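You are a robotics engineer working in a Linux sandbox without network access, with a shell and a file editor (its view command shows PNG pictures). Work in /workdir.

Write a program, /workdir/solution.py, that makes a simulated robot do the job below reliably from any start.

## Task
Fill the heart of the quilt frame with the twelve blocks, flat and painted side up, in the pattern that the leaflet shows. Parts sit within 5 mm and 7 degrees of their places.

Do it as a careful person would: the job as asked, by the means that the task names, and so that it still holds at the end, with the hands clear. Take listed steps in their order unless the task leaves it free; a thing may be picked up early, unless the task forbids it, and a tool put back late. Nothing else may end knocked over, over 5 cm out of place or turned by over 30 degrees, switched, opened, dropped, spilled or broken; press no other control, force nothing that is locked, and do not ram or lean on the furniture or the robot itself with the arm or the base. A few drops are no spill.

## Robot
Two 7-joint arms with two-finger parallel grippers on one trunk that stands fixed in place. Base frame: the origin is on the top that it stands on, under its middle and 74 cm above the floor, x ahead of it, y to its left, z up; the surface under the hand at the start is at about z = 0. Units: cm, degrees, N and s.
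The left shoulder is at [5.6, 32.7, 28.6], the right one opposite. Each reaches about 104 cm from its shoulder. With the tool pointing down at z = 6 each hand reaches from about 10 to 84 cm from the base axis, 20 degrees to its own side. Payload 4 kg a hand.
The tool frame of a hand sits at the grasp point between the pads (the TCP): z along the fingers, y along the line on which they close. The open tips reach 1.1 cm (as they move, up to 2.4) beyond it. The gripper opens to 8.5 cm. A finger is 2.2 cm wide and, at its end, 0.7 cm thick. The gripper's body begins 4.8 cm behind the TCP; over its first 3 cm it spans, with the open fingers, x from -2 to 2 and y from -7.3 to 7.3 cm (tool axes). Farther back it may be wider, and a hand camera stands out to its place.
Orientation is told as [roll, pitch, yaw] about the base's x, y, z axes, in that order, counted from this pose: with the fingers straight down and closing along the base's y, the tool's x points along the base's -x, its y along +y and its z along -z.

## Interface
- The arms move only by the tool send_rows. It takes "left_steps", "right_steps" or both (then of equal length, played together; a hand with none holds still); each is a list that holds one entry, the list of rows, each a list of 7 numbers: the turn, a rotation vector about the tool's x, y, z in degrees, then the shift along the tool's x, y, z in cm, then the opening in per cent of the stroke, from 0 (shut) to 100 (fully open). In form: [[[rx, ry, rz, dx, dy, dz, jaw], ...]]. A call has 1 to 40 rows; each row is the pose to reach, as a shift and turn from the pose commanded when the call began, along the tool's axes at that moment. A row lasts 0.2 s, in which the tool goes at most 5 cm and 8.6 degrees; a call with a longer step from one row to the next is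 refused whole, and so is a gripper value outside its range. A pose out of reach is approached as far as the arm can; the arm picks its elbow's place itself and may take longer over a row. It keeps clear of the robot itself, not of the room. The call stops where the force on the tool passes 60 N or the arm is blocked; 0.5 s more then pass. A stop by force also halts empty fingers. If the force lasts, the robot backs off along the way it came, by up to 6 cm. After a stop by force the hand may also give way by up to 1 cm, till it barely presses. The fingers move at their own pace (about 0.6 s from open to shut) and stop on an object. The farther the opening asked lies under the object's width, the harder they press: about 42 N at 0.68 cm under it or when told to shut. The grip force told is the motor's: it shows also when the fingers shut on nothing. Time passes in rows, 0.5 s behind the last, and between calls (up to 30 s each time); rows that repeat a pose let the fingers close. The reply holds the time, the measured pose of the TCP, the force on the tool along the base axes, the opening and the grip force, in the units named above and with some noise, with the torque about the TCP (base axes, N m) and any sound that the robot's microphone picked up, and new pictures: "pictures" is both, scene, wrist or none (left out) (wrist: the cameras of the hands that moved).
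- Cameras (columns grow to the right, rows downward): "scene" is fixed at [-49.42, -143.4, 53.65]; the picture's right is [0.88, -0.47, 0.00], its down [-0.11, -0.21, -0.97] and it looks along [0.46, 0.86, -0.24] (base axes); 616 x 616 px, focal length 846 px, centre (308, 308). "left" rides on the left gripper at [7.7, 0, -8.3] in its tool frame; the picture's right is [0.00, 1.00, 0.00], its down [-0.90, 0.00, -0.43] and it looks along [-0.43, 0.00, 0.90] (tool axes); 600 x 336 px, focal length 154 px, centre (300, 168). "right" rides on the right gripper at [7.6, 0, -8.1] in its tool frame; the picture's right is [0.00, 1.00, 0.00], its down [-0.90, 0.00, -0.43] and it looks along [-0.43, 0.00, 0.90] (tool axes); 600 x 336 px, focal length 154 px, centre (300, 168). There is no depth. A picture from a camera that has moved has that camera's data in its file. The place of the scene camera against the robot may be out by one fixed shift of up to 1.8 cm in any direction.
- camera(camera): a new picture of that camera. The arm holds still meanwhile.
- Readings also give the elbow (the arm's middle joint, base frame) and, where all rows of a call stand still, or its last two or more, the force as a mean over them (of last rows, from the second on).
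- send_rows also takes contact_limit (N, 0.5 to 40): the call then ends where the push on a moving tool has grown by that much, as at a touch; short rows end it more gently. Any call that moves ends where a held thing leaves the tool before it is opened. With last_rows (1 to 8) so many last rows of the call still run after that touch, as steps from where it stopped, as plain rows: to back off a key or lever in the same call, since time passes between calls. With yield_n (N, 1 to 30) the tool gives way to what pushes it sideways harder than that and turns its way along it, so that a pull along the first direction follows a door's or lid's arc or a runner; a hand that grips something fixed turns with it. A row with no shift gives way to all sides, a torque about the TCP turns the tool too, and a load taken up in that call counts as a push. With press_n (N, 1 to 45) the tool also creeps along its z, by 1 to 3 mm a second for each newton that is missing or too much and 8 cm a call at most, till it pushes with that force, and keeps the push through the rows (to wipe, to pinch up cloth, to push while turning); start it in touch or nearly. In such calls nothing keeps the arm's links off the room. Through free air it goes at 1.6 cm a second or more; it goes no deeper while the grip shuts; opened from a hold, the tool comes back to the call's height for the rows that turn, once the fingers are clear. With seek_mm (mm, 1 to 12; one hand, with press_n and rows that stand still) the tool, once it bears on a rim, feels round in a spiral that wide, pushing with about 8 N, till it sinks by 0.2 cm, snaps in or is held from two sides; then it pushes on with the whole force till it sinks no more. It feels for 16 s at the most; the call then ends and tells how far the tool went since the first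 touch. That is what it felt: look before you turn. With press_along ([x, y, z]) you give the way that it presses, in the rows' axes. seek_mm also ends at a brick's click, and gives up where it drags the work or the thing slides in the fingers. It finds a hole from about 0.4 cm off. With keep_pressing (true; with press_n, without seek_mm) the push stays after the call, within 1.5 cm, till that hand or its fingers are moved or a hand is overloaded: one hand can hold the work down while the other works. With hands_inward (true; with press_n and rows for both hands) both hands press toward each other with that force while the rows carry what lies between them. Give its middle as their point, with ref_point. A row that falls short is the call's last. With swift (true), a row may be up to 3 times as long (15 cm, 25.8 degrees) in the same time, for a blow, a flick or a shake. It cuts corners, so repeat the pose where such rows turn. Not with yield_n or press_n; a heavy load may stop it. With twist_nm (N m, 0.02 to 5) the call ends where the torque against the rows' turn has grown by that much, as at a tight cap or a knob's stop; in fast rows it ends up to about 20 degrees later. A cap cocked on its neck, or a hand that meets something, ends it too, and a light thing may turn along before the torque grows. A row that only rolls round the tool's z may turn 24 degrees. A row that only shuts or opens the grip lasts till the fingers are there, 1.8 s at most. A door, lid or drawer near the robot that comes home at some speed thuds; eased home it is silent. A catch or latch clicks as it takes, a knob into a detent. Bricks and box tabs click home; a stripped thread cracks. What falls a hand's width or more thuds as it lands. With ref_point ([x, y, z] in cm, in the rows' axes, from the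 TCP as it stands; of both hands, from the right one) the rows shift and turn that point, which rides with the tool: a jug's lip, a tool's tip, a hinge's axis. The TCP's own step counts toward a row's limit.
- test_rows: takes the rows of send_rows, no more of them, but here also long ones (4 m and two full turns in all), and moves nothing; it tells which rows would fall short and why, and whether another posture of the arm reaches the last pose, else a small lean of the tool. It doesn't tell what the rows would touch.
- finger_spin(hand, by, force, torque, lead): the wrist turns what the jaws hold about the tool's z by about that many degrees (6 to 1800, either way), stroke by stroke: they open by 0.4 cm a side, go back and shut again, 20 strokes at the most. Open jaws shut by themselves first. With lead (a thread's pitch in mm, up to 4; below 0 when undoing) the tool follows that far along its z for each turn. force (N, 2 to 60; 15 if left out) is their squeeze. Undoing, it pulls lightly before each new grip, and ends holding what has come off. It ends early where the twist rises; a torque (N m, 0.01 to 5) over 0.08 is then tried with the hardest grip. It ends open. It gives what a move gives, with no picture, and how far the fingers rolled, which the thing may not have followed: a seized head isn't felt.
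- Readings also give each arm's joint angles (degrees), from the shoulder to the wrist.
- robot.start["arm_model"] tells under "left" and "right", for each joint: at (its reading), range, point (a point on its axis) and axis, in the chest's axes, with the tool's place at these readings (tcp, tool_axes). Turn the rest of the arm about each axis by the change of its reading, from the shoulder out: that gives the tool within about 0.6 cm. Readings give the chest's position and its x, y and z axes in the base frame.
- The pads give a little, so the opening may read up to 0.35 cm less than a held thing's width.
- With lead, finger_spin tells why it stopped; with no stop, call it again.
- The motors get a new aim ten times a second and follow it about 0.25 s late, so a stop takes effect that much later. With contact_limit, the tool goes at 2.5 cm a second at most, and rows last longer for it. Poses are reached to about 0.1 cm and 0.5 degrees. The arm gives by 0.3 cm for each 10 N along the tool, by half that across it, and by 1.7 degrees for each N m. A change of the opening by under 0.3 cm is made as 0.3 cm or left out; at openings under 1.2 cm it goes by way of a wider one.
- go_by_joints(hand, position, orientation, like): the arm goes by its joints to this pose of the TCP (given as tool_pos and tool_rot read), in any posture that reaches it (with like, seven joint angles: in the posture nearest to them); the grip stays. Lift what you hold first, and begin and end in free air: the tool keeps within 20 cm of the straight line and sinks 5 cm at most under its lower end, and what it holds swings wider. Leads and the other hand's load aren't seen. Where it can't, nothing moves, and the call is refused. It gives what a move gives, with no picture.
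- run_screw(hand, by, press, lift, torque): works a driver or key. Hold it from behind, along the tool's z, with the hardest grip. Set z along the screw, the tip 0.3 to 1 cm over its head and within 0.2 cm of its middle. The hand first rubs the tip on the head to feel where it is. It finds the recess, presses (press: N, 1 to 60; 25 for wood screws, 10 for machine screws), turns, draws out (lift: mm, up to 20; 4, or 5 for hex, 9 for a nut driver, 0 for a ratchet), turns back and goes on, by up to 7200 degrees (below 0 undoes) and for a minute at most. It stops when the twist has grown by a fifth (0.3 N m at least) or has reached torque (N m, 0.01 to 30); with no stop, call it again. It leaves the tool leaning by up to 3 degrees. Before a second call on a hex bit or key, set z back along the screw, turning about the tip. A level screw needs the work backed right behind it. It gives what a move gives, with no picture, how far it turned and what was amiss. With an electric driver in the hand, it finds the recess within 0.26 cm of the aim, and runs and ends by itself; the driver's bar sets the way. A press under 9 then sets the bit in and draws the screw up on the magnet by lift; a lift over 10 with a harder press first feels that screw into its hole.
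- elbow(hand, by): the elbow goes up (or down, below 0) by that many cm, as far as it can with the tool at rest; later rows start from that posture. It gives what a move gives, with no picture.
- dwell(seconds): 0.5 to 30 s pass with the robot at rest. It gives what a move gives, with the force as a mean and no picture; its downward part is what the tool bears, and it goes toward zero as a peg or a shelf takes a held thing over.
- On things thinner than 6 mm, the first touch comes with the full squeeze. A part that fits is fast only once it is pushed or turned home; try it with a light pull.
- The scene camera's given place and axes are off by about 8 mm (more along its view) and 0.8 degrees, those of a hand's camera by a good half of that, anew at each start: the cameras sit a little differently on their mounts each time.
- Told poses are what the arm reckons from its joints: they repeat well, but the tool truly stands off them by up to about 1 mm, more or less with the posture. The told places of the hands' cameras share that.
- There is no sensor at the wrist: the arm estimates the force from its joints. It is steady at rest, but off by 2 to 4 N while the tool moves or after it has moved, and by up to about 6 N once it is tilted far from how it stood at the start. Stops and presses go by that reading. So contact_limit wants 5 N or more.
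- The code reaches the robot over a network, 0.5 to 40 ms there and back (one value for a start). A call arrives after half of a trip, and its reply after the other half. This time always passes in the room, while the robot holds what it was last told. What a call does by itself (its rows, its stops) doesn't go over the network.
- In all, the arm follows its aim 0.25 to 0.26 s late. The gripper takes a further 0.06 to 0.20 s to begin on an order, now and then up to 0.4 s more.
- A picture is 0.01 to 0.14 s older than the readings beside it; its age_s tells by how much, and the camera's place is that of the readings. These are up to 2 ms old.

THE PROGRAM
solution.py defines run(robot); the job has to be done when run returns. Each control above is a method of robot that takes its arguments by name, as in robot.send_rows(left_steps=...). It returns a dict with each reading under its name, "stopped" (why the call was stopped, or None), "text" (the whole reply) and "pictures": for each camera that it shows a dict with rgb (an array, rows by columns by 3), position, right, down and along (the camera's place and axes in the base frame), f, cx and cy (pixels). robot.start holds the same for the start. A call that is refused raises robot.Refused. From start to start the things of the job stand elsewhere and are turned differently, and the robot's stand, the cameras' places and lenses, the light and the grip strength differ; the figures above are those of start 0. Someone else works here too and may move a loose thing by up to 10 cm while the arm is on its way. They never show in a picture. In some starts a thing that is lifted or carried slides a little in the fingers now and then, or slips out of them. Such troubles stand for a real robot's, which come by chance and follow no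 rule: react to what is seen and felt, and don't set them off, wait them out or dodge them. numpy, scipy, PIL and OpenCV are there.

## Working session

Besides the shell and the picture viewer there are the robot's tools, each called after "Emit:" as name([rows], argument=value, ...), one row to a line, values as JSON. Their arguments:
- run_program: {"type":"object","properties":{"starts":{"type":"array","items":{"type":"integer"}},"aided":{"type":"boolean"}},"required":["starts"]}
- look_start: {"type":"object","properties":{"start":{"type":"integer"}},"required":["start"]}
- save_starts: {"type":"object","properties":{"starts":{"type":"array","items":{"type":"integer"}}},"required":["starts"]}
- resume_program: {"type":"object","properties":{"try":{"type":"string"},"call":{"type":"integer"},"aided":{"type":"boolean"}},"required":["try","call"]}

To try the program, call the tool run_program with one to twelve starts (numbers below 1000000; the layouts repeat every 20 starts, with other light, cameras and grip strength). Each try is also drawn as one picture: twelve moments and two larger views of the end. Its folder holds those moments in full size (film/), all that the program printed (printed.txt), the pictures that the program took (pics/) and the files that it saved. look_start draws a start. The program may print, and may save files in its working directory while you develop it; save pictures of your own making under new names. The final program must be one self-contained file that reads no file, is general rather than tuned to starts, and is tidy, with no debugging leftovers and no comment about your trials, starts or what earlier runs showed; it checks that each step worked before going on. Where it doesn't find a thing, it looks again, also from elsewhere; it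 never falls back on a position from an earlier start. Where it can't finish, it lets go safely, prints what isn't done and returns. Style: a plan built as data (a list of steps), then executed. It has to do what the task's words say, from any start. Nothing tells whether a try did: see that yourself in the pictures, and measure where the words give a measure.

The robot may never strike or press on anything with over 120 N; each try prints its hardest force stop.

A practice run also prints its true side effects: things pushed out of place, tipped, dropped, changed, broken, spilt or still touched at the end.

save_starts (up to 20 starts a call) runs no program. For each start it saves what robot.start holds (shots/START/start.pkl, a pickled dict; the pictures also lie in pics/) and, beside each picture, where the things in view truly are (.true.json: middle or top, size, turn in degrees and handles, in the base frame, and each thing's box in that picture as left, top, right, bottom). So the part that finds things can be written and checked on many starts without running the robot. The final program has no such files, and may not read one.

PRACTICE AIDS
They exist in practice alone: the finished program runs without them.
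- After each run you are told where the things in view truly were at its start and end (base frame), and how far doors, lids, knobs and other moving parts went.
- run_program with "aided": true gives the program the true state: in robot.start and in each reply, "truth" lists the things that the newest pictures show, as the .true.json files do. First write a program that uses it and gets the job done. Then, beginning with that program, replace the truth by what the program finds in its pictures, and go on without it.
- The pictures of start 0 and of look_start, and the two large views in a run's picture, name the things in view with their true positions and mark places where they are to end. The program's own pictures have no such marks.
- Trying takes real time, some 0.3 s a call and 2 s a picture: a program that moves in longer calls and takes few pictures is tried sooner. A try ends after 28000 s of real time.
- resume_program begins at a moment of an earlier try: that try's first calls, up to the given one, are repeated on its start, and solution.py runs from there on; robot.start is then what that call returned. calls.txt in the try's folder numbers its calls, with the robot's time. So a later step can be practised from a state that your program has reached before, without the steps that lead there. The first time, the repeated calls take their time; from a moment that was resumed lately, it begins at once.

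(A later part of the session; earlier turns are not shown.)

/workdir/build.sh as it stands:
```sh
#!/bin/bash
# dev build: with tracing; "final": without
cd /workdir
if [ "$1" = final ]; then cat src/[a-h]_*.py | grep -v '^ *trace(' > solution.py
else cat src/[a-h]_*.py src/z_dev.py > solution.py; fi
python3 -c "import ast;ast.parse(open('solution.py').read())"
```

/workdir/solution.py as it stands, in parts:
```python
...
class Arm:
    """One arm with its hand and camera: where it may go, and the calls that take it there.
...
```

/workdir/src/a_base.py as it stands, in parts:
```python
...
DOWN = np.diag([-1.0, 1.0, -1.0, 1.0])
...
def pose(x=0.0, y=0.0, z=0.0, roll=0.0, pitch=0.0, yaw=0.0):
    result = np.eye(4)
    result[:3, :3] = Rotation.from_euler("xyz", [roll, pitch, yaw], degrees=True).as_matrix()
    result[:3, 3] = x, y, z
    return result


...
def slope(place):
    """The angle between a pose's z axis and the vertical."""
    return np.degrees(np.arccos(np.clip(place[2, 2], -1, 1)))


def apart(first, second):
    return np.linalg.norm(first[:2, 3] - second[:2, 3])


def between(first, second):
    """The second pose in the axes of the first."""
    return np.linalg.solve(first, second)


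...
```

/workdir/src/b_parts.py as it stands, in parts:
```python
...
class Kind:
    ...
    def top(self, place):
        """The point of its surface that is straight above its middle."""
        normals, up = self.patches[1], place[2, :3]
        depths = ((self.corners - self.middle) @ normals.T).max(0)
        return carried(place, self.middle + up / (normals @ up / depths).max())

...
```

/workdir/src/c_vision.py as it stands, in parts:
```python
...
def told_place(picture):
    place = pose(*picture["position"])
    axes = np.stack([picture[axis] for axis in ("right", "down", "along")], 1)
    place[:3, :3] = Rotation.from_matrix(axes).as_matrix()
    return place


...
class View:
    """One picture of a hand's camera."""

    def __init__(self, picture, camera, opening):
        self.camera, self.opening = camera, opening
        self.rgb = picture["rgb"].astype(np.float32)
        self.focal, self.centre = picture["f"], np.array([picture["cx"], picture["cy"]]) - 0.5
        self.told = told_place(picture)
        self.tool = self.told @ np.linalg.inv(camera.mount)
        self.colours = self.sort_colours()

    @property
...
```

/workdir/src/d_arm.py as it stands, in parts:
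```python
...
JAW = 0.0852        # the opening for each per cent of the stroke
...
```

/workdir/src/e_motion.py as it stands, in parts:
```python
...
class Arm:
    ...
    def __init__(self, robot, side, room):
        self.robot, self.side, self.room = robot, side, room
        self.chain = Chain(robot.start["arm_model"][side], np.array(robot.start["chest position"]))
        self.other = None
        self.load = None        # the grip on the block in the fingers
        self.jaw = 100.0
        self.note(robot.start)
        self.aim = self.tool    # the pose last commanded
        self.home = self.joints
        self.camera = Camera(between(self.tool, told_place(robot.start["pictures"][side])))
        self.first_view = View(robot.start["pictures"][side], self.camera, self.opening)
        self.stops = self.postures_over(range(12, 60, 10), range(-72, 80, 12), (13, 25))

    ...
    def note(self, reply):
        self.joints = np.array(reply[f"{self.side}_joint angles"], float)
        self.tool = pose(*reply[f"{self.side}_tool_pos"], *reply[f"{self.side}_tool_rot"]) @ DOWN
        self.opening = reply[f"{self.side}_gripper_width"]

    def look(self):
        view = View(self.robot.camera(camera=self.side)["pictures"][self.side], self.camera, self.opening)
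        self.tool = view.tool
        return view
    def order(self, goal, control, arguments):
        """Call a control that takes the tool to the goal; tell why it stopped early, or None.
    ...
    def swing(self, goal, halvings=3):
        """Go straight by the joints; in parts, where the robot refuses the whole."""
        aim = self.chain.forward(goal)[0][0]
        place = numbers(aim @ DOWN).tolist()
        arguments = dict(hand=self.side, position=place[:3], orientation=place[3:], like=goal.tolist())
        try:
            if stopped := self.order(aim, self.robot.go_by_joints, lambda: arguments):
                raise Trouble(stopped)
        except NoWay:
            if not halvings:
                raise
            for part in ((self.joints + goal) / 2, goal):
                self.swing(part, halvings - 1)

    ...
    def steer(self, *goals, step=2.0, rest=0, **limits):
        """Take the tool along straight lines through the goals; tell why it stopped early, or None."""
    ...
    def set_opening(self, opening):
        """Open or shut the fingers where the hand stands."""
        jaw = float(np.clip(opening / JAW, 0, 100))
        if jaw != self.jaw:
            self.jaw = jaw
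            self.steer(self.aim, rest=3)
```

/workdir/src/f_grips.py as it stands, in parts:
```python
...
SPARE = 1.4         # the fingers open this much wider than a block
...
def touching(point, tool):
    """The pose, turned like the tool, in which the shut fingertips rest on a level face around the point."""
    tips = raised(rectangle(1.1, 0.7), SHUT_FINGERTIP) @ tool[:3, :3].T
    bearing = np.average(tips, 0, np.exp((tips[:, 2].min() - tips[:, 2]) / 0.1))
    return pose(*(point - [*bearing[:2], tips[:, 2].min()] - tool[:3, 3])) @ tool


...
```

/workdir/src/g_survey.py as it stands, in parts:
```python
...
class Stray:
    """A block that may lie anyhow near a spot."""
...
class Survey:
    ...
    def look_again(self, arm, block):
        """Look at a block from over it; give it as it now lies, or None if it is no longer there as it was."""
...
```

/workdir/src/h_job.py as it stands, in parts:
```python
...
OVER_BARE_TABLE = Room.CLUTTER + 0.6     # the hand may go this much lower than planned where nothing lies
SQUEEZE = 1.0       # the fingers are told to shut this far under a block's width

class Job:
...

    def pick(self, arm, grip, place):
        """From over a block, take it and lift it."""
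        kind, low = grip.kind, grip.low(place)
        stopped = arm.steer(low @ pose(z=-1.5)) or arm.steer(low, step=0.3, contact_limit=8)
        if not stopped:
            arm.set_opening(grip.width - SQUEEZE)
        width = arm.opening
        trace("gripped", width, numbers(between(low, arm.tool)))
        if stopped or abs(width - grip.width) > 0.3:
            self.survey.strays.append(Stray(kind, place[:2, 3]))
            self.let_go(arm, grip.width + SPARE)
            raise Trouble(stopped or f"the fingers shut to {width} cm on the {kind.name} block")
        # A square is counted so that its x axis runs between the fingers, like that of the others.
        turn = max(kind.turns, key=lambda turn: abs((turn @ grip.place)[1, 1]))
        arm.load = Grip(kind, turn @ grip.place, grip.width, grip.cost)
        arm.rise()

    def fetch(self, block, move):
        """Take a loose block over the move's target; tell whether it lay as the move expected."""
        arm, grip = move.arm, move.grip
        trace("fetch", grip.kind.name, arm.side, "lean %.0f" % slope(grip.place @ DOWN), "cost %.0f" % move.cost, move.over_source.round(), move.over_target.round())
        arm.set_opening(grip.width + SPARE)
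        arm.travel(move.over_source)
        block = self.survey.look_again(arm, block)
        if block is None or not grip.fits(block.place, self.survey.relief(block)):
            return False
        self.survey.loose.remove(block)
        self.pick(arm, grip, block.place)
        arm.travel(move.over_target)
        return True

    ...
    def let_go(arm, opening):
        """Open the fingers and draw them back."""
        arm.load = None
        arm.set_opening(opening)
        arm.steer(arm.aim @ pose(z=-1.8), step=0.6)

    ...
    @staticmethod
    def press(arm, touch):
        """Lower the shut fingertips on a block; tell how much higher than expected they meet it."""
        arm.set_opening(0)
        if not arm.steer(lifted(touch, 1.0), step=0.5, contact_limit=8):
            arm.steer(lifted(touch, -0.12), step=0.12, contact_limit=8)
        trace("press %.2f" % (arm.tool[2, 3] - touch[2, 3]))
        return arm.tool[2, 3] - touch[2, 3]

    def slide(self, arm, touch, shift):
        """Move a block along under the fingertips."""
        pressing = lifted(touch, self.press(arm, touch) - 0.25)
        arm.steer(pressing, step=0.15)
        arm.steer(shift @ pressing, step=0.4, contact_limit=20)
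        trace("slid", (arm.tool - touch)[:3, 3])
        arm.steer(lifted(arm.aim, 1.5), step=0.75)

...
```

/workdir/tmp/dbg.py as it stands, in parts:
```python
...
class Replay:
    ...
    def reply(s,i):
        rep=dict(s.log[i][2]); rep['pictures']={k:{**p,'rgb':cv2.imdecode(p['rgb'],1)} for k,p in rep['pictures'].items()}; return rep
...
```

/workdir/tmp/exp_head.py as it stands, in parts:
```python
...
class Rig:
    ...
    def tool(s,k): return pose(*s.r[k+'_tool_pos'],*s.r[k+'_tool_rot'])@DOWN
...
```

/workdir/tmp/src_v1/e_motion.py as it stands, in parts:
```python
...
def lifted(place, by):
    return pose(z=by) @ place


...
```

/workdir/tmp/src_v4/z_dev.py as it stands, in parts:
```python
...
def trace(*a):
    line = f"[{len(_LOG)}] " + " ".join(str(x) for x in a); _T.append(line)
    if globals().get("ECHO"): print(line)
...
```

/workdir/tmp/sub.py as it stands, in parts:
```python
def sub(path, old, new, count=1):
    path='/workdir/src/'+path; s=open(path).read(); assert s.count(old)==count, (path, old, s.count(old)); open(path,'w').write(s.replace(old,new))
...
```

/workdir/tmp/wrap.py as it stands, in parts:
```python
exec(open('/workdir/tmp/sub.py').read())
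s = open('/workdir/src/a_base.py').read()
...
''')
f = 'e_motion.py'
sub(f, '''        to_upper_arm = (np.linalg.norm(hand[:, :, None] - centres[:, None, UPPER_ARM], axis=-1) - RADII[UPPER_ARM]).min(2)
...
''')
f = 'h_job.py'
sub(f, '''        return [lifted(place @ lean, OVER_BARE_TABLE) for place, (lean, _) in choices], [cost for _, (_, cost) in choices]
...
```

```bash
cd /workdir && sed -n '/^class Edges/,$p' src/c_vision.py
```

```text
class Edges:
    """Points on a thing's edges, in its own axes, with the pixels where a picture has them and the edges' normals."""
    view: View
    points: np.ndarray
    pixels: np.ndarray
    normals: np.ndarray
    sought: int

    def misses(self, place, eye=None):
        return ((self.view.pixels(carried(place, self.points), eye) - self.pixels) * self.normals).sum(1) / EDGE_NOISE


def trace_edges(view, shape, place, hidden, reach):
    """Look for a shape's edges within reach pixels of where they are expected: the colour inside them ends there."""
    points, normals = [np.zeros((0, 3))], [np.zeros((0, 2))]
    for ends in shape.edges(between(place, view.eye)[:3, 3]):
        first, last = view.pixels(carried(place, ends))
        length = np.linalg.norm(last - first)
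        if 7 < length < 1500:
            corner = max(3 / length, 0.35 / np.linalg.norm(ends[1] - ends[0]))
            points.append(ends[0] + np.linspace(corner, 1 - corner, int(length / 3))[:, None] * (ends[1] - ends[0]))
            normals.append(np.tile((last - first) / length @ [[0, 1], [-1, 0]], (len(points[-1]), 1)))
    points, normals = np.concatenate(points), np.concatenate(normals)
    pixels = view.pixels(carried(place, points))
    free = map_coordinates(hidden.astype(np.uint8), pixels.T[::-1], order=0, cval=1) == 0
    points, normals, pixels = points[free], normals[free], pixels[free]
    across = np.arange(-reach - 2.5, reach + 2.6, 0.25)
    spots = (pixels[:, None, None] + across[:, None, None] * normals[:, None, None]
             + np.array([-1, 0, 1])[:, None] * normals[:, None, None, ::-1] * [1, -1])
    profiles = np.stack([map_coordinates(channel, [spots[..., 1], spots[..., 0]], order=1, mode="nearest").mean(2)
                         for channel in np.moveaxis(view.rgb, -1, 0)], -1)
    # The first clear departure from the colour inside counts, measured against the picture's grain and shading.
    inside = profiles[:, :4].mean(1, keepdims=True)
    noise = 9 * np.eye(3) + 4 + 0.001 * inside.transpose(0, 2, 1) @ inside
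    departure = np.linalg.norm((profiles - inside) @ np.linalg.cholesky(np.linalg.inv(noise)), axis=-1)
    early, across = departure / (departure + 8), across[2:-2]
    rough = across[np.argmax((early[:, 4:] - early[:, :-4]) * (abs(across) <= reach), 1)]
    rise = (departure[:, 4:] - departure[:, :-4]) * (abs(across) <= reach + 1.25)
    peak = np.argmax(rise * (abs(across - rough[:, None] - 0.25) <= 0.75), 1)
    top = rise[np.arange(len(peak)), peak]
    weight = np.maximum(rise - 0.4 * top[:, None], 0) * (abs(across - across[peak, None]) <= 1.25) + 1e-9
    pixels = pixels + normals * (weight @ across / weight.sum(1))[:, None]
    clear = top > 0.8
    return Edges(view, points[clear], pixels[clear], normals[clear], len(points))


@dataclass(eq=False)
class Sighting:
    shape: object
    place: np.ndarray
    edges: Edges
    doubt: np.ndarray       # of x, y, z, roll, pitch and yaw, in the thing's axes

    @property
    def grain(self):
        return self.edges.view.grain(self.place[:3, 3])

    def agreement(self, joint=0.0):
        """The share of the edge points in sight that lie where they should, or beyond a dark joint of that width."""
        misses = self.edges.misses(self.place)
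        return ((misses < 2) & (misses > -2 - joint / self.grain / EDGE_NOISE)).sum() / max(self.edges.sought, 8)


NEAR, WIDE = (3, 2, 1.5), (9, 6, 3, 1.5)       # the reaches of a fit's rounds


def fit(view, shape, guess, spread, hidden, reaches=NEAR):
    """Move a shape from the guess, by about the spread along and about its axes, till it matches the picture."""
    place = guess
    for reach in reaches:
        edges = trace_edges(view, shape, place, hidden, reach)
        change, doubt = solve(lambda values: edges.misses(guess @ pose(*values)), spread)
        place = guess @ pose(*change)
    return Sighting(shape, place, edges, doubt)


def match_outline(outline, colour):
    """The block of that colour that is most like a convex outline: how far it is off, its kind, x and y, and yaw."""
    middle = centre_of(outline)
    extents = ((outline - middle) @ COMPASS.T).max(0)
    best = None
    for kind in (kind for kind in KINDS if kind.colour == colour):
        own = centre_of(kind.outline)
        wanted = ((grown(kind.outline, -0.2) - own) @ COMPASS.T).max(0) + 0.2
        off = extents - np.array([np.roll(wanted, i) for i in range(len(BEARINGS))])
        costs = off.std(1) + 0.4 * abs(off.mean(1))
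        yaw = BEARINGS[np.argmin(costs)]
        if best is None or costs.min() < best[0]:
            best = costs.min(), kind, middle - pose(yaw=yaw)[:2, :2] @ own, yaw
    return best


def find_blocks(view, bodies, z=THICK):
    """The blocks whose whole painted face shows at the level z, clear of the bodies."""
    hidden, found = view.hidden(bodies), []
    for colour in ("pink", "red", "teal", "white"):
        patches = cv2.morphologyEx(view.colours[colour].astype(np.uint8), cv2.MORPH_OPEN, np.ones((2, 2), np.uint8))
        for contour in cv2.findContours(patches, cv2.RETR_EXTERNAL, cv2.CHAIN_APPROX_NONE)[0]:
            contour = contour[:, 0]
            if cv2.contourArea(contour) < 35 or hidden[contour[:, 1], contour[:, 0]].mean() > 0.15:
                continue
            outline = cv2.convexHull(view.ground(contour - 0.5, z).astype(np.float32))[:, 0]
            off, kind, middle, yaw = match_outline(outline, colour)
            grain = view.grain(np.r_[middle, z])
            if grain < 0.36 and off < 0.15 + 0.7 * grain:
                seen = fit(view, kind, pose(*middle, z, yaw=yaw), (0.3, 0.3, 0.02, 0.01, 0.01, 6), hidden, (2.5, 1.5))
                if seen.agreement() > 0.65:
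                    found.append(seen)
    return found


def best_match(chart, areas, yaws):
    """Where areas (outlines with weights, later ones on top) fit a map best: the score in cm2, x, y and yaw."""
    half = int(max(np.linalg.norm(outline, axis=1).max() for outline, _ in areas) / CELL) + 2
    best = (-np.inf,)
    for yaw in yaws:
        template = np.zeros((2 * half + 1,) * 2, np.float32)
        for outline, weight in areas:
            corners = outline @ pose(yaw=yaw)[:2, :2].T / CELL + half
            cv2.fillPoly(template, [np.round(corners[:, ::-1] * 16).astype(np.int32)], weight, shift=4)
        scores = cv2.filter2D(chart.astype(np.float32), -1, template, borderType=cv2.BORDER_CONSTANT)
        cell = np.unravel_index(np.argmax(scores), scores.shape)
        best = max(best, (scores[cell] * CELL ** 2, *MAP[cell], yaw))
    return best


def find_frame(views, bodies):
    """Roughly where the frame lies, by its dark top around the heart; None if the pictures don't show it."""
    chart = np.clip(sum(view.chart("dark", RIM, bodies) for view in views), -1, 1)
    areas = [(grown(BORDER, 1.5), -1), (BORDER, 1), (HEART, -1)]
    _, _, _, yaw = best_match(chart, areas, range(0, 360, 10))
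    score, x, y, yaw = best_match(chart, areas, range(yaw - 6, yaw + 7, 2))
    return pose(x, y, yaw=yaw) if score > 250 else None


def find_corner(views):
    """The x and y at which the table ends at the back wall and at the left wall."""
    table = np.any([view.chart("table", 0) > 0.5 for view in views], 0)
    table = cv2.morphologyEx(table.astype(np.uint8), cv2.MORPH_OPEN, np.ones((3, 3), np.uint8))
    corner = []
    for axis, places in enumerate((MAP[:, 0, 0], MAP[0, :, 1])):
        lengths = table.sum(1 - axis) * CELL
        corner.append(places[np.argmax(np.cumsum(np.minimum(lengths / 8, 1) - 0.4))] + CELL / 2)
    return np.array(corner)


SHEET_WIDTH, SHEET_HEIGHT, SHEET_LEAN, SHEET_DEPTH = 42.0, 26.5, 14.0, 19.3


def find_leaflets(views, corner):
    """The leaflets that stand facing the robot, by the white strips at their feet; each origin is the foot's middle."""
    chart = np.clip(sum(view.chart("paper", 0) for view in views), -1, 1)
    chart *= (MAP[..., 0] > 25) & (MAP[..., 0] < corner[0] - 8) & (MAP[..., 1] < corner[1] - 2)
    half, found = SHEET_WIDTH / 2, []
    areas = [(rectangle(1.6, half + 3), -1), (rectangle(0.8, half) + [0.8, 0], 2)]
    for _ in range(2):
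        score, x, y, yaw = best_match(chart, areas, range(-8, 9))
        if score > 50:
            found.append(pose(x, y, yaw=yaw))
            chart *= abs(MAP[..., 1] - y) > half + 6
    return found


def leaflet_corners(foot):
    profile = [(0, 0), (SHEET_LEAN, SHEET_HEIGHT), (SHEET_DEPTH, SHEET_HEIGHT), (SHEET_DEPTH, 0)]
    return carried(foot, np.array([(x, side * SHEET_WIDTH / 2, z) for x, z in profile for side in (-1, 1)]))


def gather(sightings, within):
    """The sightings in groups, one for each thing, with the sharpest sighting first."""
    groups = []
    for seen in sorted(sightings, key=lambda seen: seen.grain):
        same = [group for group in groups
                if (group[0].shape is FRAME) == (seen.shape is FRAME) and apart(group[0].place, seen.place) < within]
        if not same:
            groups.append([seen])
        elif same[0][0].shape is seen.shape:
            same[0].append(seen)
    return groups


def calibrate(camera, groups):
    """Find the camera's error with which its pictures agree on where the things lie; tell how sure that is."""
    groups = [group for group in groups if len(group) > 1 or group[0].shape is FRAME]
    starts, terms = [], []
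    for i, group in enumerate(groups):
        x, y, _, _, _, yaw = numbers(group[0].place)
        starts.append(pose(x, y, 0 if group[0].shape is FRAME else THICK, yaw=yaw))
        for seen in group:
            turn = max(seen.shape.turns, key=lambda turn: np.trace(between(starts[i] @ turn, seen.place)))
            terms.append((i, turn, seen.edges))

    def misses(values):
        error = pose(*values[:6])
        places = [start @ pose(x, y, yaw=yaw) for start, (x, y, yaw) in zip(starts, values[6:].reshape(-1, 3))]
        return np.concatenate([np.zeros(0)] + [edges.misses(places[i] @ turn, edges.view.told @ error)
                                               for i, turn, edges in terms])

    values, doubt = solve(misses, [1] * 6 + [3, 3, 10] * len(groups))
    camera.error = pose(*values[:6])
    return doubt[:6]


# ---------------------------------------------------------------- blocks that lie anyhow

STRAY_RANGE = 14    # a block that has fallen or been moved lies this near to where it was


class Relief:
    """Things that lie flat on the table. Each is an outline, a level and the colours of its top and sides."""
    FINE = CELL / 4

    def __init__(self, prisms):
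        table = (0.0, "table", "table")
        self.levels, self.tops, self.sides = map(np.array, zip(table, *(entry[1:] for entry in prisms)))
        self.map = np.zeros(np.array(MAP.shape[:2]) * 4, np.uint8)
        for index, (outline, *_) in enumerate(prisms, 1):
            corners = (outline - MAP[0, 0])[:, ::-1] / self.FINE
            cv2.fillPoly(self.map, [np.round(corners * 16).astype(np.int32)], index, shift=4)

    def thing(self, points):
        cells = np.round((points[..., :2] - MAP[0, 0]) / self.FINE).astype(int)
        cells = np.clip(cells, 0, np.array(self.map.shape) - 1)
        return self.map[cells[..., 0], cells[..., 1]]

    def level(self, points):
        return self.levels[self.thing(points)]

    def sunk(self, kind, places):
        """How far a block in each pose would have to rise to rest on these things."""
        points = kind.skin @ places[:, :3, :3].transpose(0, 2, 1) + places[:, None, :3, 3]
        return (self.level(points) - points[..., 2]).max(1)


class Evidence:
    """What a picture shows of wood, of one paint and of sharp edges that the known things don't explain."""

    def __init__(self, view, colour, relief, bodies):
        self.view = view
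        pixels = np.stack(np.meshgrid(*map(np.arange, view.rgb.shape[1::-1])), -1)
        ground = view.ground(pixels, 0)
        rate = view.ground(pixels, 1) - ground
        things, self.levels = np.zeros(pixels.shape[:2], int), np.zeros(pixels.shape[:2])
        for z in np.arange(0.05, FLOOR + THICK, 0.1):
            thing = relief.thing(ground + z * rate)
            hit = relief.levels[thing] > z
            things[hit], self.levels[hit] = thing[hit], z
        on_top, visible = relief.levels[things] < self.levels + 0.11, ~view.hidden(bodies)

        shows = {**view.colours, "wood": view.colours["wood"] | view.colours["brown"],
                 "white": view.colours["white"] | view.colours["paper"]}
        expected = np.where(on_top, relief.tops[things], relief.sides[things])
        explained = np.any([shows[name] & (cv2.dilate(np.uint8(expected == name), None) > 0)
                            for name in {*relief.tops, *relief.sides}], 0)
        gains = (np.where(shows[name], 1.0 - explained, -0.4 - 0.6 * explained) * visible for name in ("wood", colour))
        self.wood, self.paint = (cv2.GaussianBlur(gain, (0, 0), 1) for gain in gains)

        light = np.log(view.rgb.sum(-1) + 120)
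        fine, coarse = (np.hypot(*np.gradient(cv2.GaussianBlur(light, (0, 0), blur))) for blur in (0.8, 2.5))
        known = cv2.morphologyEx(np.uint8(2 * things + on_top), cv2.MORPH_GRADIENT, np.ones((5, 5), np.uint8)) > 0
        lines = np.clip((fine - coarse - 0.004) / 0.02, 0, 1) * (visible & ~known)
        self.lines = cv2.GaussianBlur(lines, (0, 0), 0.8) + cv2.GaussianBlur(lines, (0, 0), 3)

        telling = (np.maximum(self.wood, self.paint) > 0.8) | (shows["wood"] & (self.lines > 0.6))
        self.clues = (ground + rate * (self.levels[..., None] + 1))[telling]

    def shown(self, places, points, normals):
        """For points on a block's faces in each pose: their pixels, and how squarely they face the eye; 0 if hidden."""
        eyes = np.linalg.solve(places, self.view.eye[:, 3:])[:, None, :3, 0]
        facing = np.maximum((unit(eyes - points) * normals).sum(-1), 0)
        points = points @ places[:, :3, :3].transpose(0, 2, 1) + places[:, None, :3, 3]
        pixels = np.clip(np.round(self.view.pixels(points))[..., ::-1], 0, np.array(self.levels.shape) - 1).astype(int)
        pixels = pixels[..., 0], pixels[..., 1]
        return pixels, facing * (points[..., 2] > self.levels[pixels] - 0.2)

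    def support(self, kind, places):
        """For each pose of a block: the areas that the picture bears out and denies, and the length of edge in it."""
        points, normals, areas = kind.patches
        pixels, facing = self.shown(places, points, normals)
        gains = np.where(normals[:, 2] > 0.5, self.paint[pixels], self.wood[pixels]) * facing * areas
        points, normals, lengths = kind.borders
        pixels, facing = self.shown(places, points, normals)
        edges = ((self.lines[pixels] - 0.2) * facing) @ lengths
        return np.maximum(gains, 0).sum(1), np.maximum(-gains, 0).sum(1), edges


def find_stray(kind, spot, views, relief, bodies):
    """Roughly the pose in which a block near the spot best explains the pictures; None if they don't show one."""
    random = np.random.default_rng(0)
    evidence = [Evidence(view, kind.colour, relief, bodies) for view in views]
    clues = np.concatenate([one.clues for one in evidence])
    clues = clues[np.linalg.norm(clues - spot, axis=1) < STRAY_RANGE]
    if len(clues) < 30:
        return None

    def shaken(places, shift, turn):
        shakes = np.tile(np.eye(4), (len(places), 1, 1))
        shakes[:, :3, :3] = Rotation.from_rotvec(random.normal(0, turn, (len(places), 3)), degrees=True).as_matrix()
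        shakes[:, :3, 3] = random.normal(0, shift, (len(places), 3))
        return places @ pose(*kind.middle) @ shakes @ pose(*-kind.middle)

    def support(places):
        return np.mean([one.support(kind, places) for one in evidence], 0)

    def scores(places):
        borne_out, denied, edges = support(places)
        middles = places @ np.r_[kind.middle, 1]
        lofty = np.clip(middles[:, 2] - relief.level(middles) - THICK / 2, 0, 1)
        return borne_out - denied + 0.5 * edges - 3 * np.clip(abs(relief.sunk(kind, places)) - 0.15, 0, 1) - 1.5 * lofty

    attitudes = [pose(), pose(roll=180)] * 2 + [pose(roll=90), pose(roll=-90), pose(pitch=90), pose(pitch=-90)]
    places = shaken(np.array([pose(*clue, yaw=random.uniform(0, 360)) @ attitudes[i % 8] @ pose(*-kind.middle)
                              for i, clue in enumerate(random.choice(clues, 4000))]), 0.8, 10)
    places[:, 2, 3] += relief.sunk(kind, places)
    values = np.concatenate([scores(some) for some in np.split(places, 10)])
    for count, size in zip(np.geomspace(120, 8, 36).astype(int), np.geomspace(1, 0.15, 36)):
        places, values = places[np.argsort(-values)[:count]], -np.sort(-values)[:count]
        tried = shaken(np.repeat(places, 600 // count, 0), 0.35 * size, 10 * size)
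        results = scores(tried).reshape(count, -1)
        better = results.max(1) > values
        places[better] = tried.reshape(count, -1, 4, 4)[np.arange(count), results.argmax(1)][better]
        values = np.maximum(values, results.max(1))
    best = places[np.argmax(values)]
    borne_out, denied, edges = support(best[None])[:, 0]
    trace("   rough", numbers(best), "borne %.1f denied %.1f edges %.1f sunk %.2f" % (borne_out, denied, edges, relief.sunk(kind, best[None])[0]), len(clues), np.sort(values)[::-1][[0, -1]])
    return best if borne_out + 0.5 * edges > max(2, 3 * denied) else None
```

```bash
cd /workdir && cp -r src tmp/src_v5 && cat > tmp/ed1.py <<'EOF'
exec(open('/workdir/tmp/sub.py').read())
sub('c_vision.py', '''    """One picture of a hand's camera."""

    def __init__(self, picture, camera, opening):''', '''    """One picture of a hand's camera, which stood by the offset higher than told."""

    def __init__(self, picture, camera, opening, offset=0.0):''')
sub('c_vision.py', "self.told = told_place(picture)\n", "self.told = lifted(told_place(picture), offset)\n")
sub('e_motion.py', '''        self.jaw = 100.0
''', '''        self.jaw = 100.0
        self.offset, self.gauged = 0.0, False       # how much higher than told the hand truly stands
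''')
sub('e_motion.py', '''        self.tool = pose(*reply[f"{self.side}_tool_pos"], *reply[f"{self.side}_tool_rot"]) @ DOWN
        self.opening = reply[f"{self.side}_gripper_width"]

    def look(self):
        view = View(self.robot.camera(camera=self.side)["pictures"][self.side], self.camera, self.opening)
''', '''        self.tool = lifted(pose(*reply[f"{self.side}_tool_pos"], *reply[f"{self.side}_tool_rot"]) @ DOWN, self.offset)
        self.opening = reply[f"{self.side}_gripper_width"]

    def correct_height(self, by):
        """Take the hand to stand that much higher. Till now, the camera's calibration has made up for it."""
        self.offset, self.gauged = self.offset + by, True
        self.tool, self.aim = lifted(self.tool, by), lifted(self.aim, by)
        self.camera.error = between(self.camera.mount, lifted(self.camera.mount, by)) @ self.camera.error

    def look(self):
        view = View(self.robot.camera(camera=self.side)["pictures"][self.side], self.camera, self.opening, self.offset)
''')
sub('e_motion.py', "self.order(aim, self.robot.go_by_joints", "self.order(lifted(aim, self.offset), self.robot.go_by_joints")
sub('h_job.py', '''    def pick(self, arm, grip, place):
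''', '''    def gauge(self, arm, block):
        """From over a block, feel its top to learn how high the hand truly stands, and go back."""
        over, opening = arm.aim, arm.jaw * JAW
        high = self.press(arm, touching(block.kind.top(block.place), over), DEEPEST_FEEL)
        trace("gauge", arm.side, "%.2f" % (arm.offset - high), "lean %.0f" % slope(over @ DOWN), arm.tool[:2, 3])
        if abs(high) < DEEPEST_FEEL - 0.1:
            arm.correct_height(-high)
        arm.steer(lifted(arm.aim, 1), over, step=1)
        arm.set_opening(opening)

    def pick(self, arm, grip, place):
''')
sub('h_job.py', '''            self.survey.strays.append(Stray(kind, place[:2, 3]))
            self.let_go(arm, grip.width + SPARE)
''', '''            self.survey.strays.append(Stray(kind, place[:2, 3]))
            arm.gauged = False
            self.let_go(arm, grip.width + SPARE)
''')
sub('h_job.py', '''        block = self.survey.look_again(arm, block)
        if block is None or''', '''        block = self.survey.look_again(arm, block)
        if block and not arm.gauged:
            self.gauge(arm, block)
            block = self.survey.look_again(arm, block)
        if block is None or''')
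sub('h_job.py', '''    def press(arm, touch):
        """Lower the shut fingertips on a block; tell how much higher than expected they meet it."""''', '''    def press(arm, touch, depth=0.12):
        """Lower the shut fingertips on a block, by depth too far at most; tell how much higher than expected it is."""''')
sub('h_job.py', "arm.steer(lifted(touch, -0.12), step=0.12, contact_limit=8)", "arm.steer(lifted(touch, -depth), step=0.12, contact_limit=8)")
sub('h_job.py', '''        arm.steer(shift @ pressing, step=0.4, contact_limit=20)
''', '''        for stage in np.linspace(pressing, shift @ pressing, 2 + int(apart(pressing, shift @ pressing) / 7.5))[1:]:
            if arm.steer(stage, step=0.2, contact_limit=20):
                break
''')
sub('h_job.py', '''SQUEEZE = 1.0 ''', '''DEEPEST_FEEL = 0.8  # the fingertips feel for a block's top this far under where it should be
SQUEEZE = 1.0 ''')
EOF
cat tmp/sub.py; cat src/z_dev.py
```

```text
def sub(path, old, new, count=1):
    path='/workdir/src/'+path; s=open(path).read(); assert s.count(old)==count, (path, old, s.count(old)); open(path,'w').write(s.replace(old,new))
def between_marks(path, a, b, new):
    path='/workdir/src/'+path; s=open(path).read(); i=s.index(a); j=s.index(b,i); open(path,'w').write(s[:i]+new+s[j:])


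import pickle, time, traceback
np.set_printoptions(precision=2, suppress=True, linewidth=200)
_LOG, _T = [], []
def trace(*a):
    line = f"[{len(_LOG)}] " + " ".join(str(x) for x in a); _T.append(line)
    if globals().get("ECHO"): print(line)
class _Rec:
    def __init__(s, robot): s.r = robot; s.start = robot.start; s.Refused = robot.Refused
    def __getattr__(s, name):
        def call(**kw):
            try: rep = getattr(s.r, name)(**kw)
            except s.Refused as e:
                _LOG.append((name, kw, str(e))); trace("REFUSED", name, str(e)[:200]); raise
            keep = dict(rep); keep["pictures"] = {k: {**p, "rgb": cv2.imencode(".png", p["rgb"])[1]} for k, p in rep.get("pictures", {}).items()}
            _LOG.append((name, kw, keep))
            if rep.get("stopped"): trace("STOPPED", name, rep["stopped"][:160])
            if name == "go_by_joints" and abs(np.array(rep[kw["hand"] + "_joint angles"]) - kw["like"]).max() > 4: trace("POSTURE OFF", np.array(rep[kw["hand"] + "_joint angles"]) - kw["like"])
            for line in rep.get("text", "").split("\n"):
                if any(w in line for w in ("sound", "thud", "short")): trace("TEXT", line[:160])
            return rep
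        return call
_run = run
def run(robot):
    t0 = time.process_time()
    try: _run(_Rec(robot))
    except Exception: print(traceback.format_exc()[-700:])
    finally:
        pickle.dump((robot.start, _LOG), open("log.pkl", "wb")); open("trace.txt", "w").write("\n".join(_T) + "\n")
        print("cpu %.0f" % (time.process_time() - t0))
```

```bash
cd /workdir && python3 tmp/ed1.py && ./build.sh && cat >> solution.py <<'EOF'
Arm.gauged = property(lambda self: False, lambda self, value: None)
EOF
cat tmp/ev2.sh; cat tmp/press.py
```

```text
#!/bin/bash
# compact events
for d in /workdir/runs/$(printf %03d $1)_start${2:-*}; do echo "== $(basename $d)"; grep -E "SLIP|TROUBLE|DISTRUST|REFUSED|search|slide|TEXT|TRUTH|retrieve" $d/trace.txt | sed -E "s/  */ /g; s/'centre': //; s/'//g; s/array//; s/(width [0-9]\.[0-9])[0-9]*/\1/; s/the (.*) block has left the fingers/\1/; s/(lean [0-9]+) \[[^]]*\]$/\1/" | cut -c1-${W:-140}; done
import glob,re,sys,numpy as np
for f in sorted(sum([glob.glob(f'/workdir/runs/{p}_*/trace.txt') for p in sys.argv[1:]],[])):
    side=None; P={'left':[],'right':[]}; M={'left':0,'right':0}
    for l in open(f):
        m=re.search(r'\] (fetch .*?|retrieve|slide) (left|right) ',l)
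        if m: side=m[2]
        m=re.search(r'\] press (\S+)',l)
        if m: P[side].append(float(m[1]))
        if 'gripped 2.2' in l or 'gripped 1.' in l and 'slim' in l: M[side]+=0
    print(f.split('/')[-2],'L',' '.join('%.0f'%(100*p) for p in P['left']),'| R',' '.join('%.0f'%(100*p) for p in P['right']))
```

Emit:
run_program(starts=[52,57,54,50])

```text
start 52: the program ran to its end; ended at 787 s after 422 calls; force stops 0; side effects: none; picture: runs/026_start52/film.png
truly, at the start (base frame, cm): quilt frame middle [34.4, 6.7, 1.8], turned -86.0 degrees; pink long wedge block middle [42.0, -20.3, 0.9], turned 9.0 degrees; pink long wedge block middle [41.9, 22.9, 0.9], turned -179.0 degrees; teal wide slant block middle [34.1, 38.3, 0.9], turned 90.0 degrees; teal wide slant block middle [26.8, -18.5, 0.9], turned 21.0 degrees; red short wedge block middle [32.7, -27.5, 0.9], turned 169.0 degrees; red short wedge block middle [56.3, 47.1, 0.9], turned 17.0 degrees; pink slim slant block middle [46.0, -35.8, 0.9], turned -11.0 degrees; pink slim slant block middle [61.4, 35.2, 0.9], turned 51.0 degrees; red square block middle [11.7, 19.4, 0.9], turned 137.0 degrees; white square block middle [17.8, -31.0, 0.9], turned -81.0 degrees; white square block middle [25.1, 28.3, 0.9], turned 162.0 degrees; red square block middle [49.0, -28.9, 0.9], turned -103.0 degrees; leaflet middle [61.3, 1.9, 13.3], turned -90.0 degrees
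truly, at the end (base frame, cm): quilt frame middle [34.4, 6.7, 1.8], turned -86.0 degrees; pink long wedge block middle [32.2, 3.0, 3.5], turned -41.0 degrees; pink long wedge block middle [31.7, 10.1, 3.5], turned -131.0 degrees; teal wide slant block middle [37.6, 11.5, 3.5], turned -41.0 degrees; teal wide slant block middle [38.2, 2.2, 3.5], turned 50.0 degrees; red short wedge block middle [38.4, 15.1, 3.5], turned -40.0 degrees; red short wedge block middle [39.6, -1.4, 3.5], turned -131.0 degrees; pink slim slant block middle [41.2, 10.9, 3.5], turned 94.0 degrees; pink slim slant block middle [41.6, 3.3, 3.5], turned -85.0 degrees; red square block middle [37.8, 6.9, 3.5], turned 49.0 degrees; white square block middle [35.3, 9.1, 3.5], turned -131.0 degrees; white square block middle [35.6, 4.4, 3.5], turned 49.0 degrees; red square block middle [33.1, 6.6, 3.5], turned -41.0 degrees; white arrow shaft middle [35.8, -54.0, 1.2], turned 0.0 degrees; white arrow feather middle [40.0, -45.1, 0.5], turned 8.0 degrees; brown arrow head middle [28.9, -46.3, 0.5], turned -15.0 degrees
Setback: the white square block has left the fingers.
All twelve blocks lie in the heart.
cpu 46

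start 57: the program ran to its end; ended at 925 s after 428 calls; force stops 0; side effects: none; picture: runs/026_start57/film.png
truly, at the start (base frame, cm): quilt frame middle [33.1, 20.3, 1.8], turned -81.0 degrees; pink long wedge block middle [33.3, -8.7, 0.9], turned -177.0 degrees; pink long wedge block middle [34.9, 59.2, 0.9], turned -150.0 degrees; teal wide slant block middle [40.3, 43.9, 0.9], turned -77.0 degrees; teal wide slant block middle [42.4, -18.9, 0.9], turned 145.0 degrees; red short wedge block middle [20.7, -20.4, 0.9], turned 108.0 degrees; red short wedge block middle [26.0, 48.4, 0.9], turned -98.0 degrees; pink slim slant block middle [13.5, 12.2, 0.9], turned 117.0 degrees; red square block middle [58.6, 50.0, 0.9], turned 57.0 degrees; white square block middle [48.4, -6.1, 0.9], turned 79.0 degrees; white square block middle [16.5, 41.5, 0.9], turned -133.0 degrees; red square block middle [29.4, -20.0, 0.9], turned 23.0 degrees; leaflet middle [58.2, 20.5, 13.3], turned -90.0 degrees; white arrow feather middle [35.0, -30.1, 0.5], turned 8.0 degrees; brown arrow head middle [23.9, -31.3, 0.5], turned -15.0 degrees
truly, at the end (base frame, cm): quilt frame middle [33.1, 20.3, 1.8], turned -81.0 degrees; pink long wedge block middle [31.2, 16.4, 3.5], turned -36.0 degrees; pink long wedge block middle [30.1, 23.5, 3.5], turned -126.0 degrees; teal wide slant block middle [35.8, 25.4, 3.5], turned -36.0 degrees; teal wide slant block middle [37.2, 16.2, 3.5], turned -126.0 degrees; red short wedge block middle [36.3, 29.3, 3.5], turned -36.0 degrees; red short wedge block middle [39.0, 13.0, 3.5], turned -126.0 degrees; pink slim slant block middle [39.4, 25.2, 3.5], turned 99.0 degrees; pink slim slant block middle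 [40.5, 18.0, 3.5], turned 98.0 degrees; red square block middle [36.5, 20.8, 3.5], turned -36.0 degrees; white square block middle [34.5, 18.1, 3.5], turned 144.0 degrees; white square block middle [33.8, 22.8, 3.5], turned -126.0 degrees; red square block middle [31.8, 20.1, 3.5], turned 144.0 degrees; leaflet middle [58.2, -56.5, 13.3], turned -90.0 degrees; round sign middle [30.8, -56.5, 2.1], turned -90.0 degrees; leaflet middle [58.2, 20.5, 13.3], turned -90.0 degrees
All twelve blocks lie in the heart.
cpu 92

start 54: the program ran to its end; ended at 639 s after 359 calls; force stops 0; side effects: none; picture: runs/026_start54/film.png
truly, at the start (base frame, cm): quilt frame middle [36.1, 34.8, 1.8], turned -83.0 degrees; pink long wedge block middle [17.6, 9.6, 0.9], turned 18.0 degrees; pink long wedge block middle [32.7, 54.6, 0.9], turned 178.0 degrees; teal wide slant block middle [33.6, 67.6, 0.9], turned 112.0 degrees; teal wide slant block middle [16.9, 26.8, 0.9], turned -167.0 degrees; red short wedge block middle [43.4, 2.7, 0.9], turned 43.0 degrees; red short wedge block middle [11.6, 65.1, 0.9], turned -51.0 degrees; pink slim slant block middle [32.1, 0.5, 0.9], turned -87.0 degrees; pink slim slant block middle [46.2, 72.1, 0.9], turned 93.0 degrees; red square block middle [53.4, 66.2, 0.9], turned 148.0 degrees; white square block middle [28.9, 14.2, 0.9], turned 117.0 degrees; white square block middle [22.2, 65.6, 0.9], turned -41.0 degrees; red square block middle [40.2, 16.7, 0.9], turned 66.0 degrees; leaflet middle [61.4, 26.7, 13.3], turned -87.0 degrees; white arrow feather middle [40.0, -15.1, 0.5], turned 8.0 degrees; brown arrow head middle [28.9, -16.3, 0.5], turned -15.0 degrees
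truly, at the end (base frame, cm): quilt frame middle [36.1, 34.8, 1.8], turned -83.0 degrees; pink long wedge block middle [33.9, 31.0, 3.5], turned -38.0 degrees; pink long wedge block middle [33.2, 38.2, 3.5], turned -128.0 degrees; teal wide slant block middle [39.0, 39.8, 3.5], turned 141.0 degrees; teal wide slant block middle [39.9, 30.6, 3.5], turned 52.0 degrees; red short wedge block middle [39.8, 43.7, 3.5], turned -38.0 degrees; red short wedge block middle [41.6, 27.1, 3.5], turned -128.0 degrees; pink slim slant block middle [42.6, 39.3, 3.5], turned -83.0 degrees; pink slim slant block middle [43.5, 32.1, 3.5], turned 99.0 degrees; red square block middle [39.4, 35.3, 3.5], turned 141.0 degrees; white square block middle [36.8, 37.3, 3.5], turned 141.0 degrees; white square block middle [37.3, 32.7, 3.5], turned -129.0 degrees; red square block middle [34.7, 34.7, 3.5], turned 51.0 degrees; leaflet middle [61.4, 26.7, 13.3], turned -87.0 degrees; brown arrow shaft middle [35.8, -59.0, 1.2], turned 0.0 degrees; round sign middle [35.8, -41.5, 2.1], turned -90.0 degrees
Setback: the pink long wedge block has left the fingers.
All twelve blocks lie in the heart.
cpu 30

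start 50: the program ran to its end; ended at 1048 s after 483 calls; force stops 0; side effects: none; picture: runs/026_start50/film.png
truly, at the start (base frame, cm): quilt frame middle [20.5, 9.7, 1.8], turned -87.0 degrees; pink long wedge block middle [36.3, -32.4, 0.9], turned 166.0 degrees; pink long wedge block middle [1.9, 49.9, 0.9], turned -16.0 degrees; teal wide slant block middle [36.1, 46.6, 0.9], turned -117.0 degrees; teal wide slant block middle [12.7, -7.3, 0.9], turned 170.0 degrees; red short wedge block middle [29.3, -17.5, 0.9], turned 106.0 degrees; red short wedge block middle [1.6, 22.7, 0.9], turned -21.0 degrees; pink slim slant block middle [14.3, -15.8, 0.9], turned 120.0 degrees; pink slim slant block middle [27.0, 43.1, 0.9], turned -11.0 degrees; red square block middle [21.2, 26.6, 0.9], turned -86.0 degrees; white square block middle [7.2, -21.8, 0.9], turned 121.0 degrees; white square block middle [29.8, 35.3, 0.9], turned 160.0 degrees; red square block middle [46.1, -20.2, 0.9], turned 38.0 degrees; leaflet middle [44.3, 6.5, 13.3], turned -90.0 degrees
truly, at the end (base frame, cm): quilt frame middle [20.5, 9.7, 1.8], turned -87.0 degrees; pink long wedge block middle [18.3, 5.9, 3.5], turned -42.0 degrees; pink long wedge block middle [17.7, 13.1, 3.5], turned -131.0 degrees; teal wide slant block middle [23.6, 14.6, 3.5], turned -42.0 degrees; teal wide slant block middle [24.3, 5.3, 3.5], turned -132.0 degrees; red short wedge block middle [24.6, 18.2, 3.5], turned -41.0 degrees; red short wedge block middle [25.7, 1.6, 3.5], turned -132.0 degrees; pink slim slant block middle [27.3, 13.7, 3.5], turned -86.0 degrees; pink slim slant block middle [27.9, 6.5, 3.5], turned -87.0 degrees; red square block middle [19.2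, 9.6, 3.5], turned -132.0 degrees; white square block middle [21.4, 12.1, 3.5], turned -42.0 degrees; white square block middle [21.6, 7.3, 3.5], turned 48.0 degrees; red square block middle [23.9, 9.8, 3.5], turned 48.0 degrees; white arrow shaft middle [25.8, -49.0, 1.2], turned 0.0 degrees; white arrow feather middle [30.0, -40.1, 0.5], turned 8.0 degrees; round sign middle [25.8, -66.5, 2.1], turned -90.0 degrees
Setback: no pink long wedge block is to be seen.
All twelve blocks lie in the heart.
cpu 64
```

```bash
cd /workdir; for d in runs/026_start*; do echo "== $d"; grep -E "gauge" $d/trace.txt | sed -E 's/^\[[0-9]+\] gauge //; s/ +/ /g' | tr '\n' ';'; echo; done; python3 tmp/press.py 026; bash tmp/ev2.sh 26
```

```text
== runs/026_start50
right -0.03 lean 0 [ 36.43 -32.29];left 0.02 lean 42 [ 9.64 45.59];right -0.02 lean 0 [ 37.82 -28.85];right -0.07 lean 0 [21.26 26.54];right -0.07 lean 10 [30.09 35.86];left 0.02 lean 20 [ 7.28 -21.92];right -0.03 lean 10 [ 45.69 -19.76];left 0.02 lean 0 [12.75 -7.2 ];left 0.00 lean 10 [36.5 47.26];right -0.07 lean 0 [-4.68 17.12];right -0.04 lean 10 [ 29.56 -17.43];left 0.00 lean 20 [26.96 43.2 ];left 0.01 lean 10 [ 14.55 -16.26];
== runs/026_start52
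right 0.02 lean 0 [ 41.97 -20.38];right 0.07 lean 0 [41.96 23.19];right 0.04 lean 0 [ 48.96 -28.74];right 0.07 lean 10 [25.17 29. ];right 0.05 lean 10 [26.11 28.48];left 0.42 lean 10 [ 17.16 -30.93];right 0.04 lean 10 [12. 19.97];left 0.33 lean 0 [ 27.16 -18.3 ];left 0.10 lean 0 [33.92 38.1 ];left 0.12 lean 0 [36.7 28.47];left 0.39 lean 0 [ 31.93 -26.9 ];left 0.26 lean 0 [61.11 35.28];right 0.04 lean 0 [ 45.99 -35.64];
== runs/026_start54
right 0.04 lean 0 [17.65 9.4 ];left 0.02 lean 10 [32.19 54.85];left 0.01 lean 10 [40.08 16.14];left 0.00 lean 0 [22.2 65.57];left 0.02 lean 10 [28.47 13.94];left 0.01 lean 0 [53.51 66.25];right 0.00 lean 10 [16.13 26.65];left 0.00 lean 0 [33.7 67.73];left 0.00 lean 0 [11.14 65.53];left 0.04 lean 0 [44. 2.93];left 0.03 lean 20 [46.31 72.37];left 0.00 lean 0 [32.18 0.48];
== runs/026_start57
right 0.01 lean 0 [33.13 -8.6 ];left 0.00 lean 0 [34.86 51.4 ];left 0.81 lean 0 [58.6 49.84];left 0.02 lean 10 [ 29.96 -19.74];right 0.03 lean 0 [48.3 -6.12];right 0.03 lean 20 [16.22 41.6 ];left -0.02 lean 0 [47.02 45.06];right 0.02 lean 0 [ 42.18 -18.91];left 0.01 lean 0 [40.27 43.92];left 0.01 lean 10 [25.85 48.36];left 0.01 lean 0 [ 20.67 -19.67];right 0.03 lean 20 [15.93 41.31];right 0.01 lean 0 [13.34 12.07];
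026_start50 L -6 -2 0 -5 0 -3 2 -3 0 -6 -1 -4 | R 3 -9 -1 -2 5 -6 -0 -2 -4 -3 4 4 -11 -3 -4
026_start52 L -42 11 9 4 23 -13 -5 -2 -14 -27 11 13 -1 -10 -6 | R -2 -4 -5 -3 3 -5 -3 2 -5 1 -3 0 -8
026_start54 L -3 -8 -2 -12 1 -9 1 -10 -2 -10 1 -9 1 -10 -0 -12 -4 -6 1 -10 3 -11 | R -4 4 -8
026_start57 L -2 -0 -9 -81 -2 -2 -0 4 -11 -3 -5 -0 -2 0 -4 -2 -3 | R -1 -6 -2 -9 -0 -5 1 -10 -1 -5 2 -7
== 026_start50
[48] search pink long wedge [59.6 8.4]
[50] search pink long wedge [-12. -10.]
[53] search pink long wedge [ 60. -10.]
[56] search pink long wedge [ 5.2 -36.8]
[60] search pink long wedge [59.6 23.6]
[64] search pink long wedge [ 4. 34.8]
[67] search pink long wedge [-0.4 50.4]
[67] search pink long wedge [-12. -49.2]
[70] search pink long wedge [ 29.2 -41.6]
[72] search pink long wedge [12.8 -7.2]
[74] search pink long wedge [34.4 45.6]
[79] search pink long wedge [ 1.2 22.8]
[81] search pink long wedge [ 30.4 -15.6]
[85] search pink long wedge [21.6 25.2]
[88] search pink long wedge [-12. -30.]
[91] search pink long wedge [-12. 24.8]
[95] search pink long wedge [ 44.8 -30.8]
[99] search pink long wedge [18.8 38. ]
[105] slide left [ 1.84 49.72 1.82] [ 3.91 -2.07 -0. ] [ 6.93 -4. 0. ] lean 55
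[351] slide right [ 0.91 22.74 1.79] [0. 0. 0.] [-5.66 -5.66 0. ] lean 12
== 026_start52
[260] slide left [55.37 47.2 1.78] [0. 0. 0.] [ -7. -12.12 0. ] lean 25
[273] retrieve left width 3.2 lean 5 to [35.2 28.8 5. 0. 0. 0. ] cost 88
[372] DISTRUST right pink slim slant
[380] slide left [41.7 3.77 4.55] [0. 0. 0.] [-0.33 0.1 0. ] lean 0
== 026_start54
[44] slide left [33.8 30.89 4.4 ] [0. 0. 0.] [ 0.44 0.11 -0. ] lean 12
== 026_start57
[48] slide left [34.87 59.19 1.81] [0. 0. 0.] [ 0. -8. 0.] lean 25
[190] slide left [60.86 45.01 1.8 ] [0. 0. 0.] [-14. 0. 0.] lean 25
[341] slide left [ 7.99 43.47 1.81] [ 2.36 0.1 -0. ] [12.12 7. 0. ] lean 40
[357] slide left [ 9.06 44.14 1.81] [0. 0. 0.] [12.12 -7. 0. ] lean 40
```

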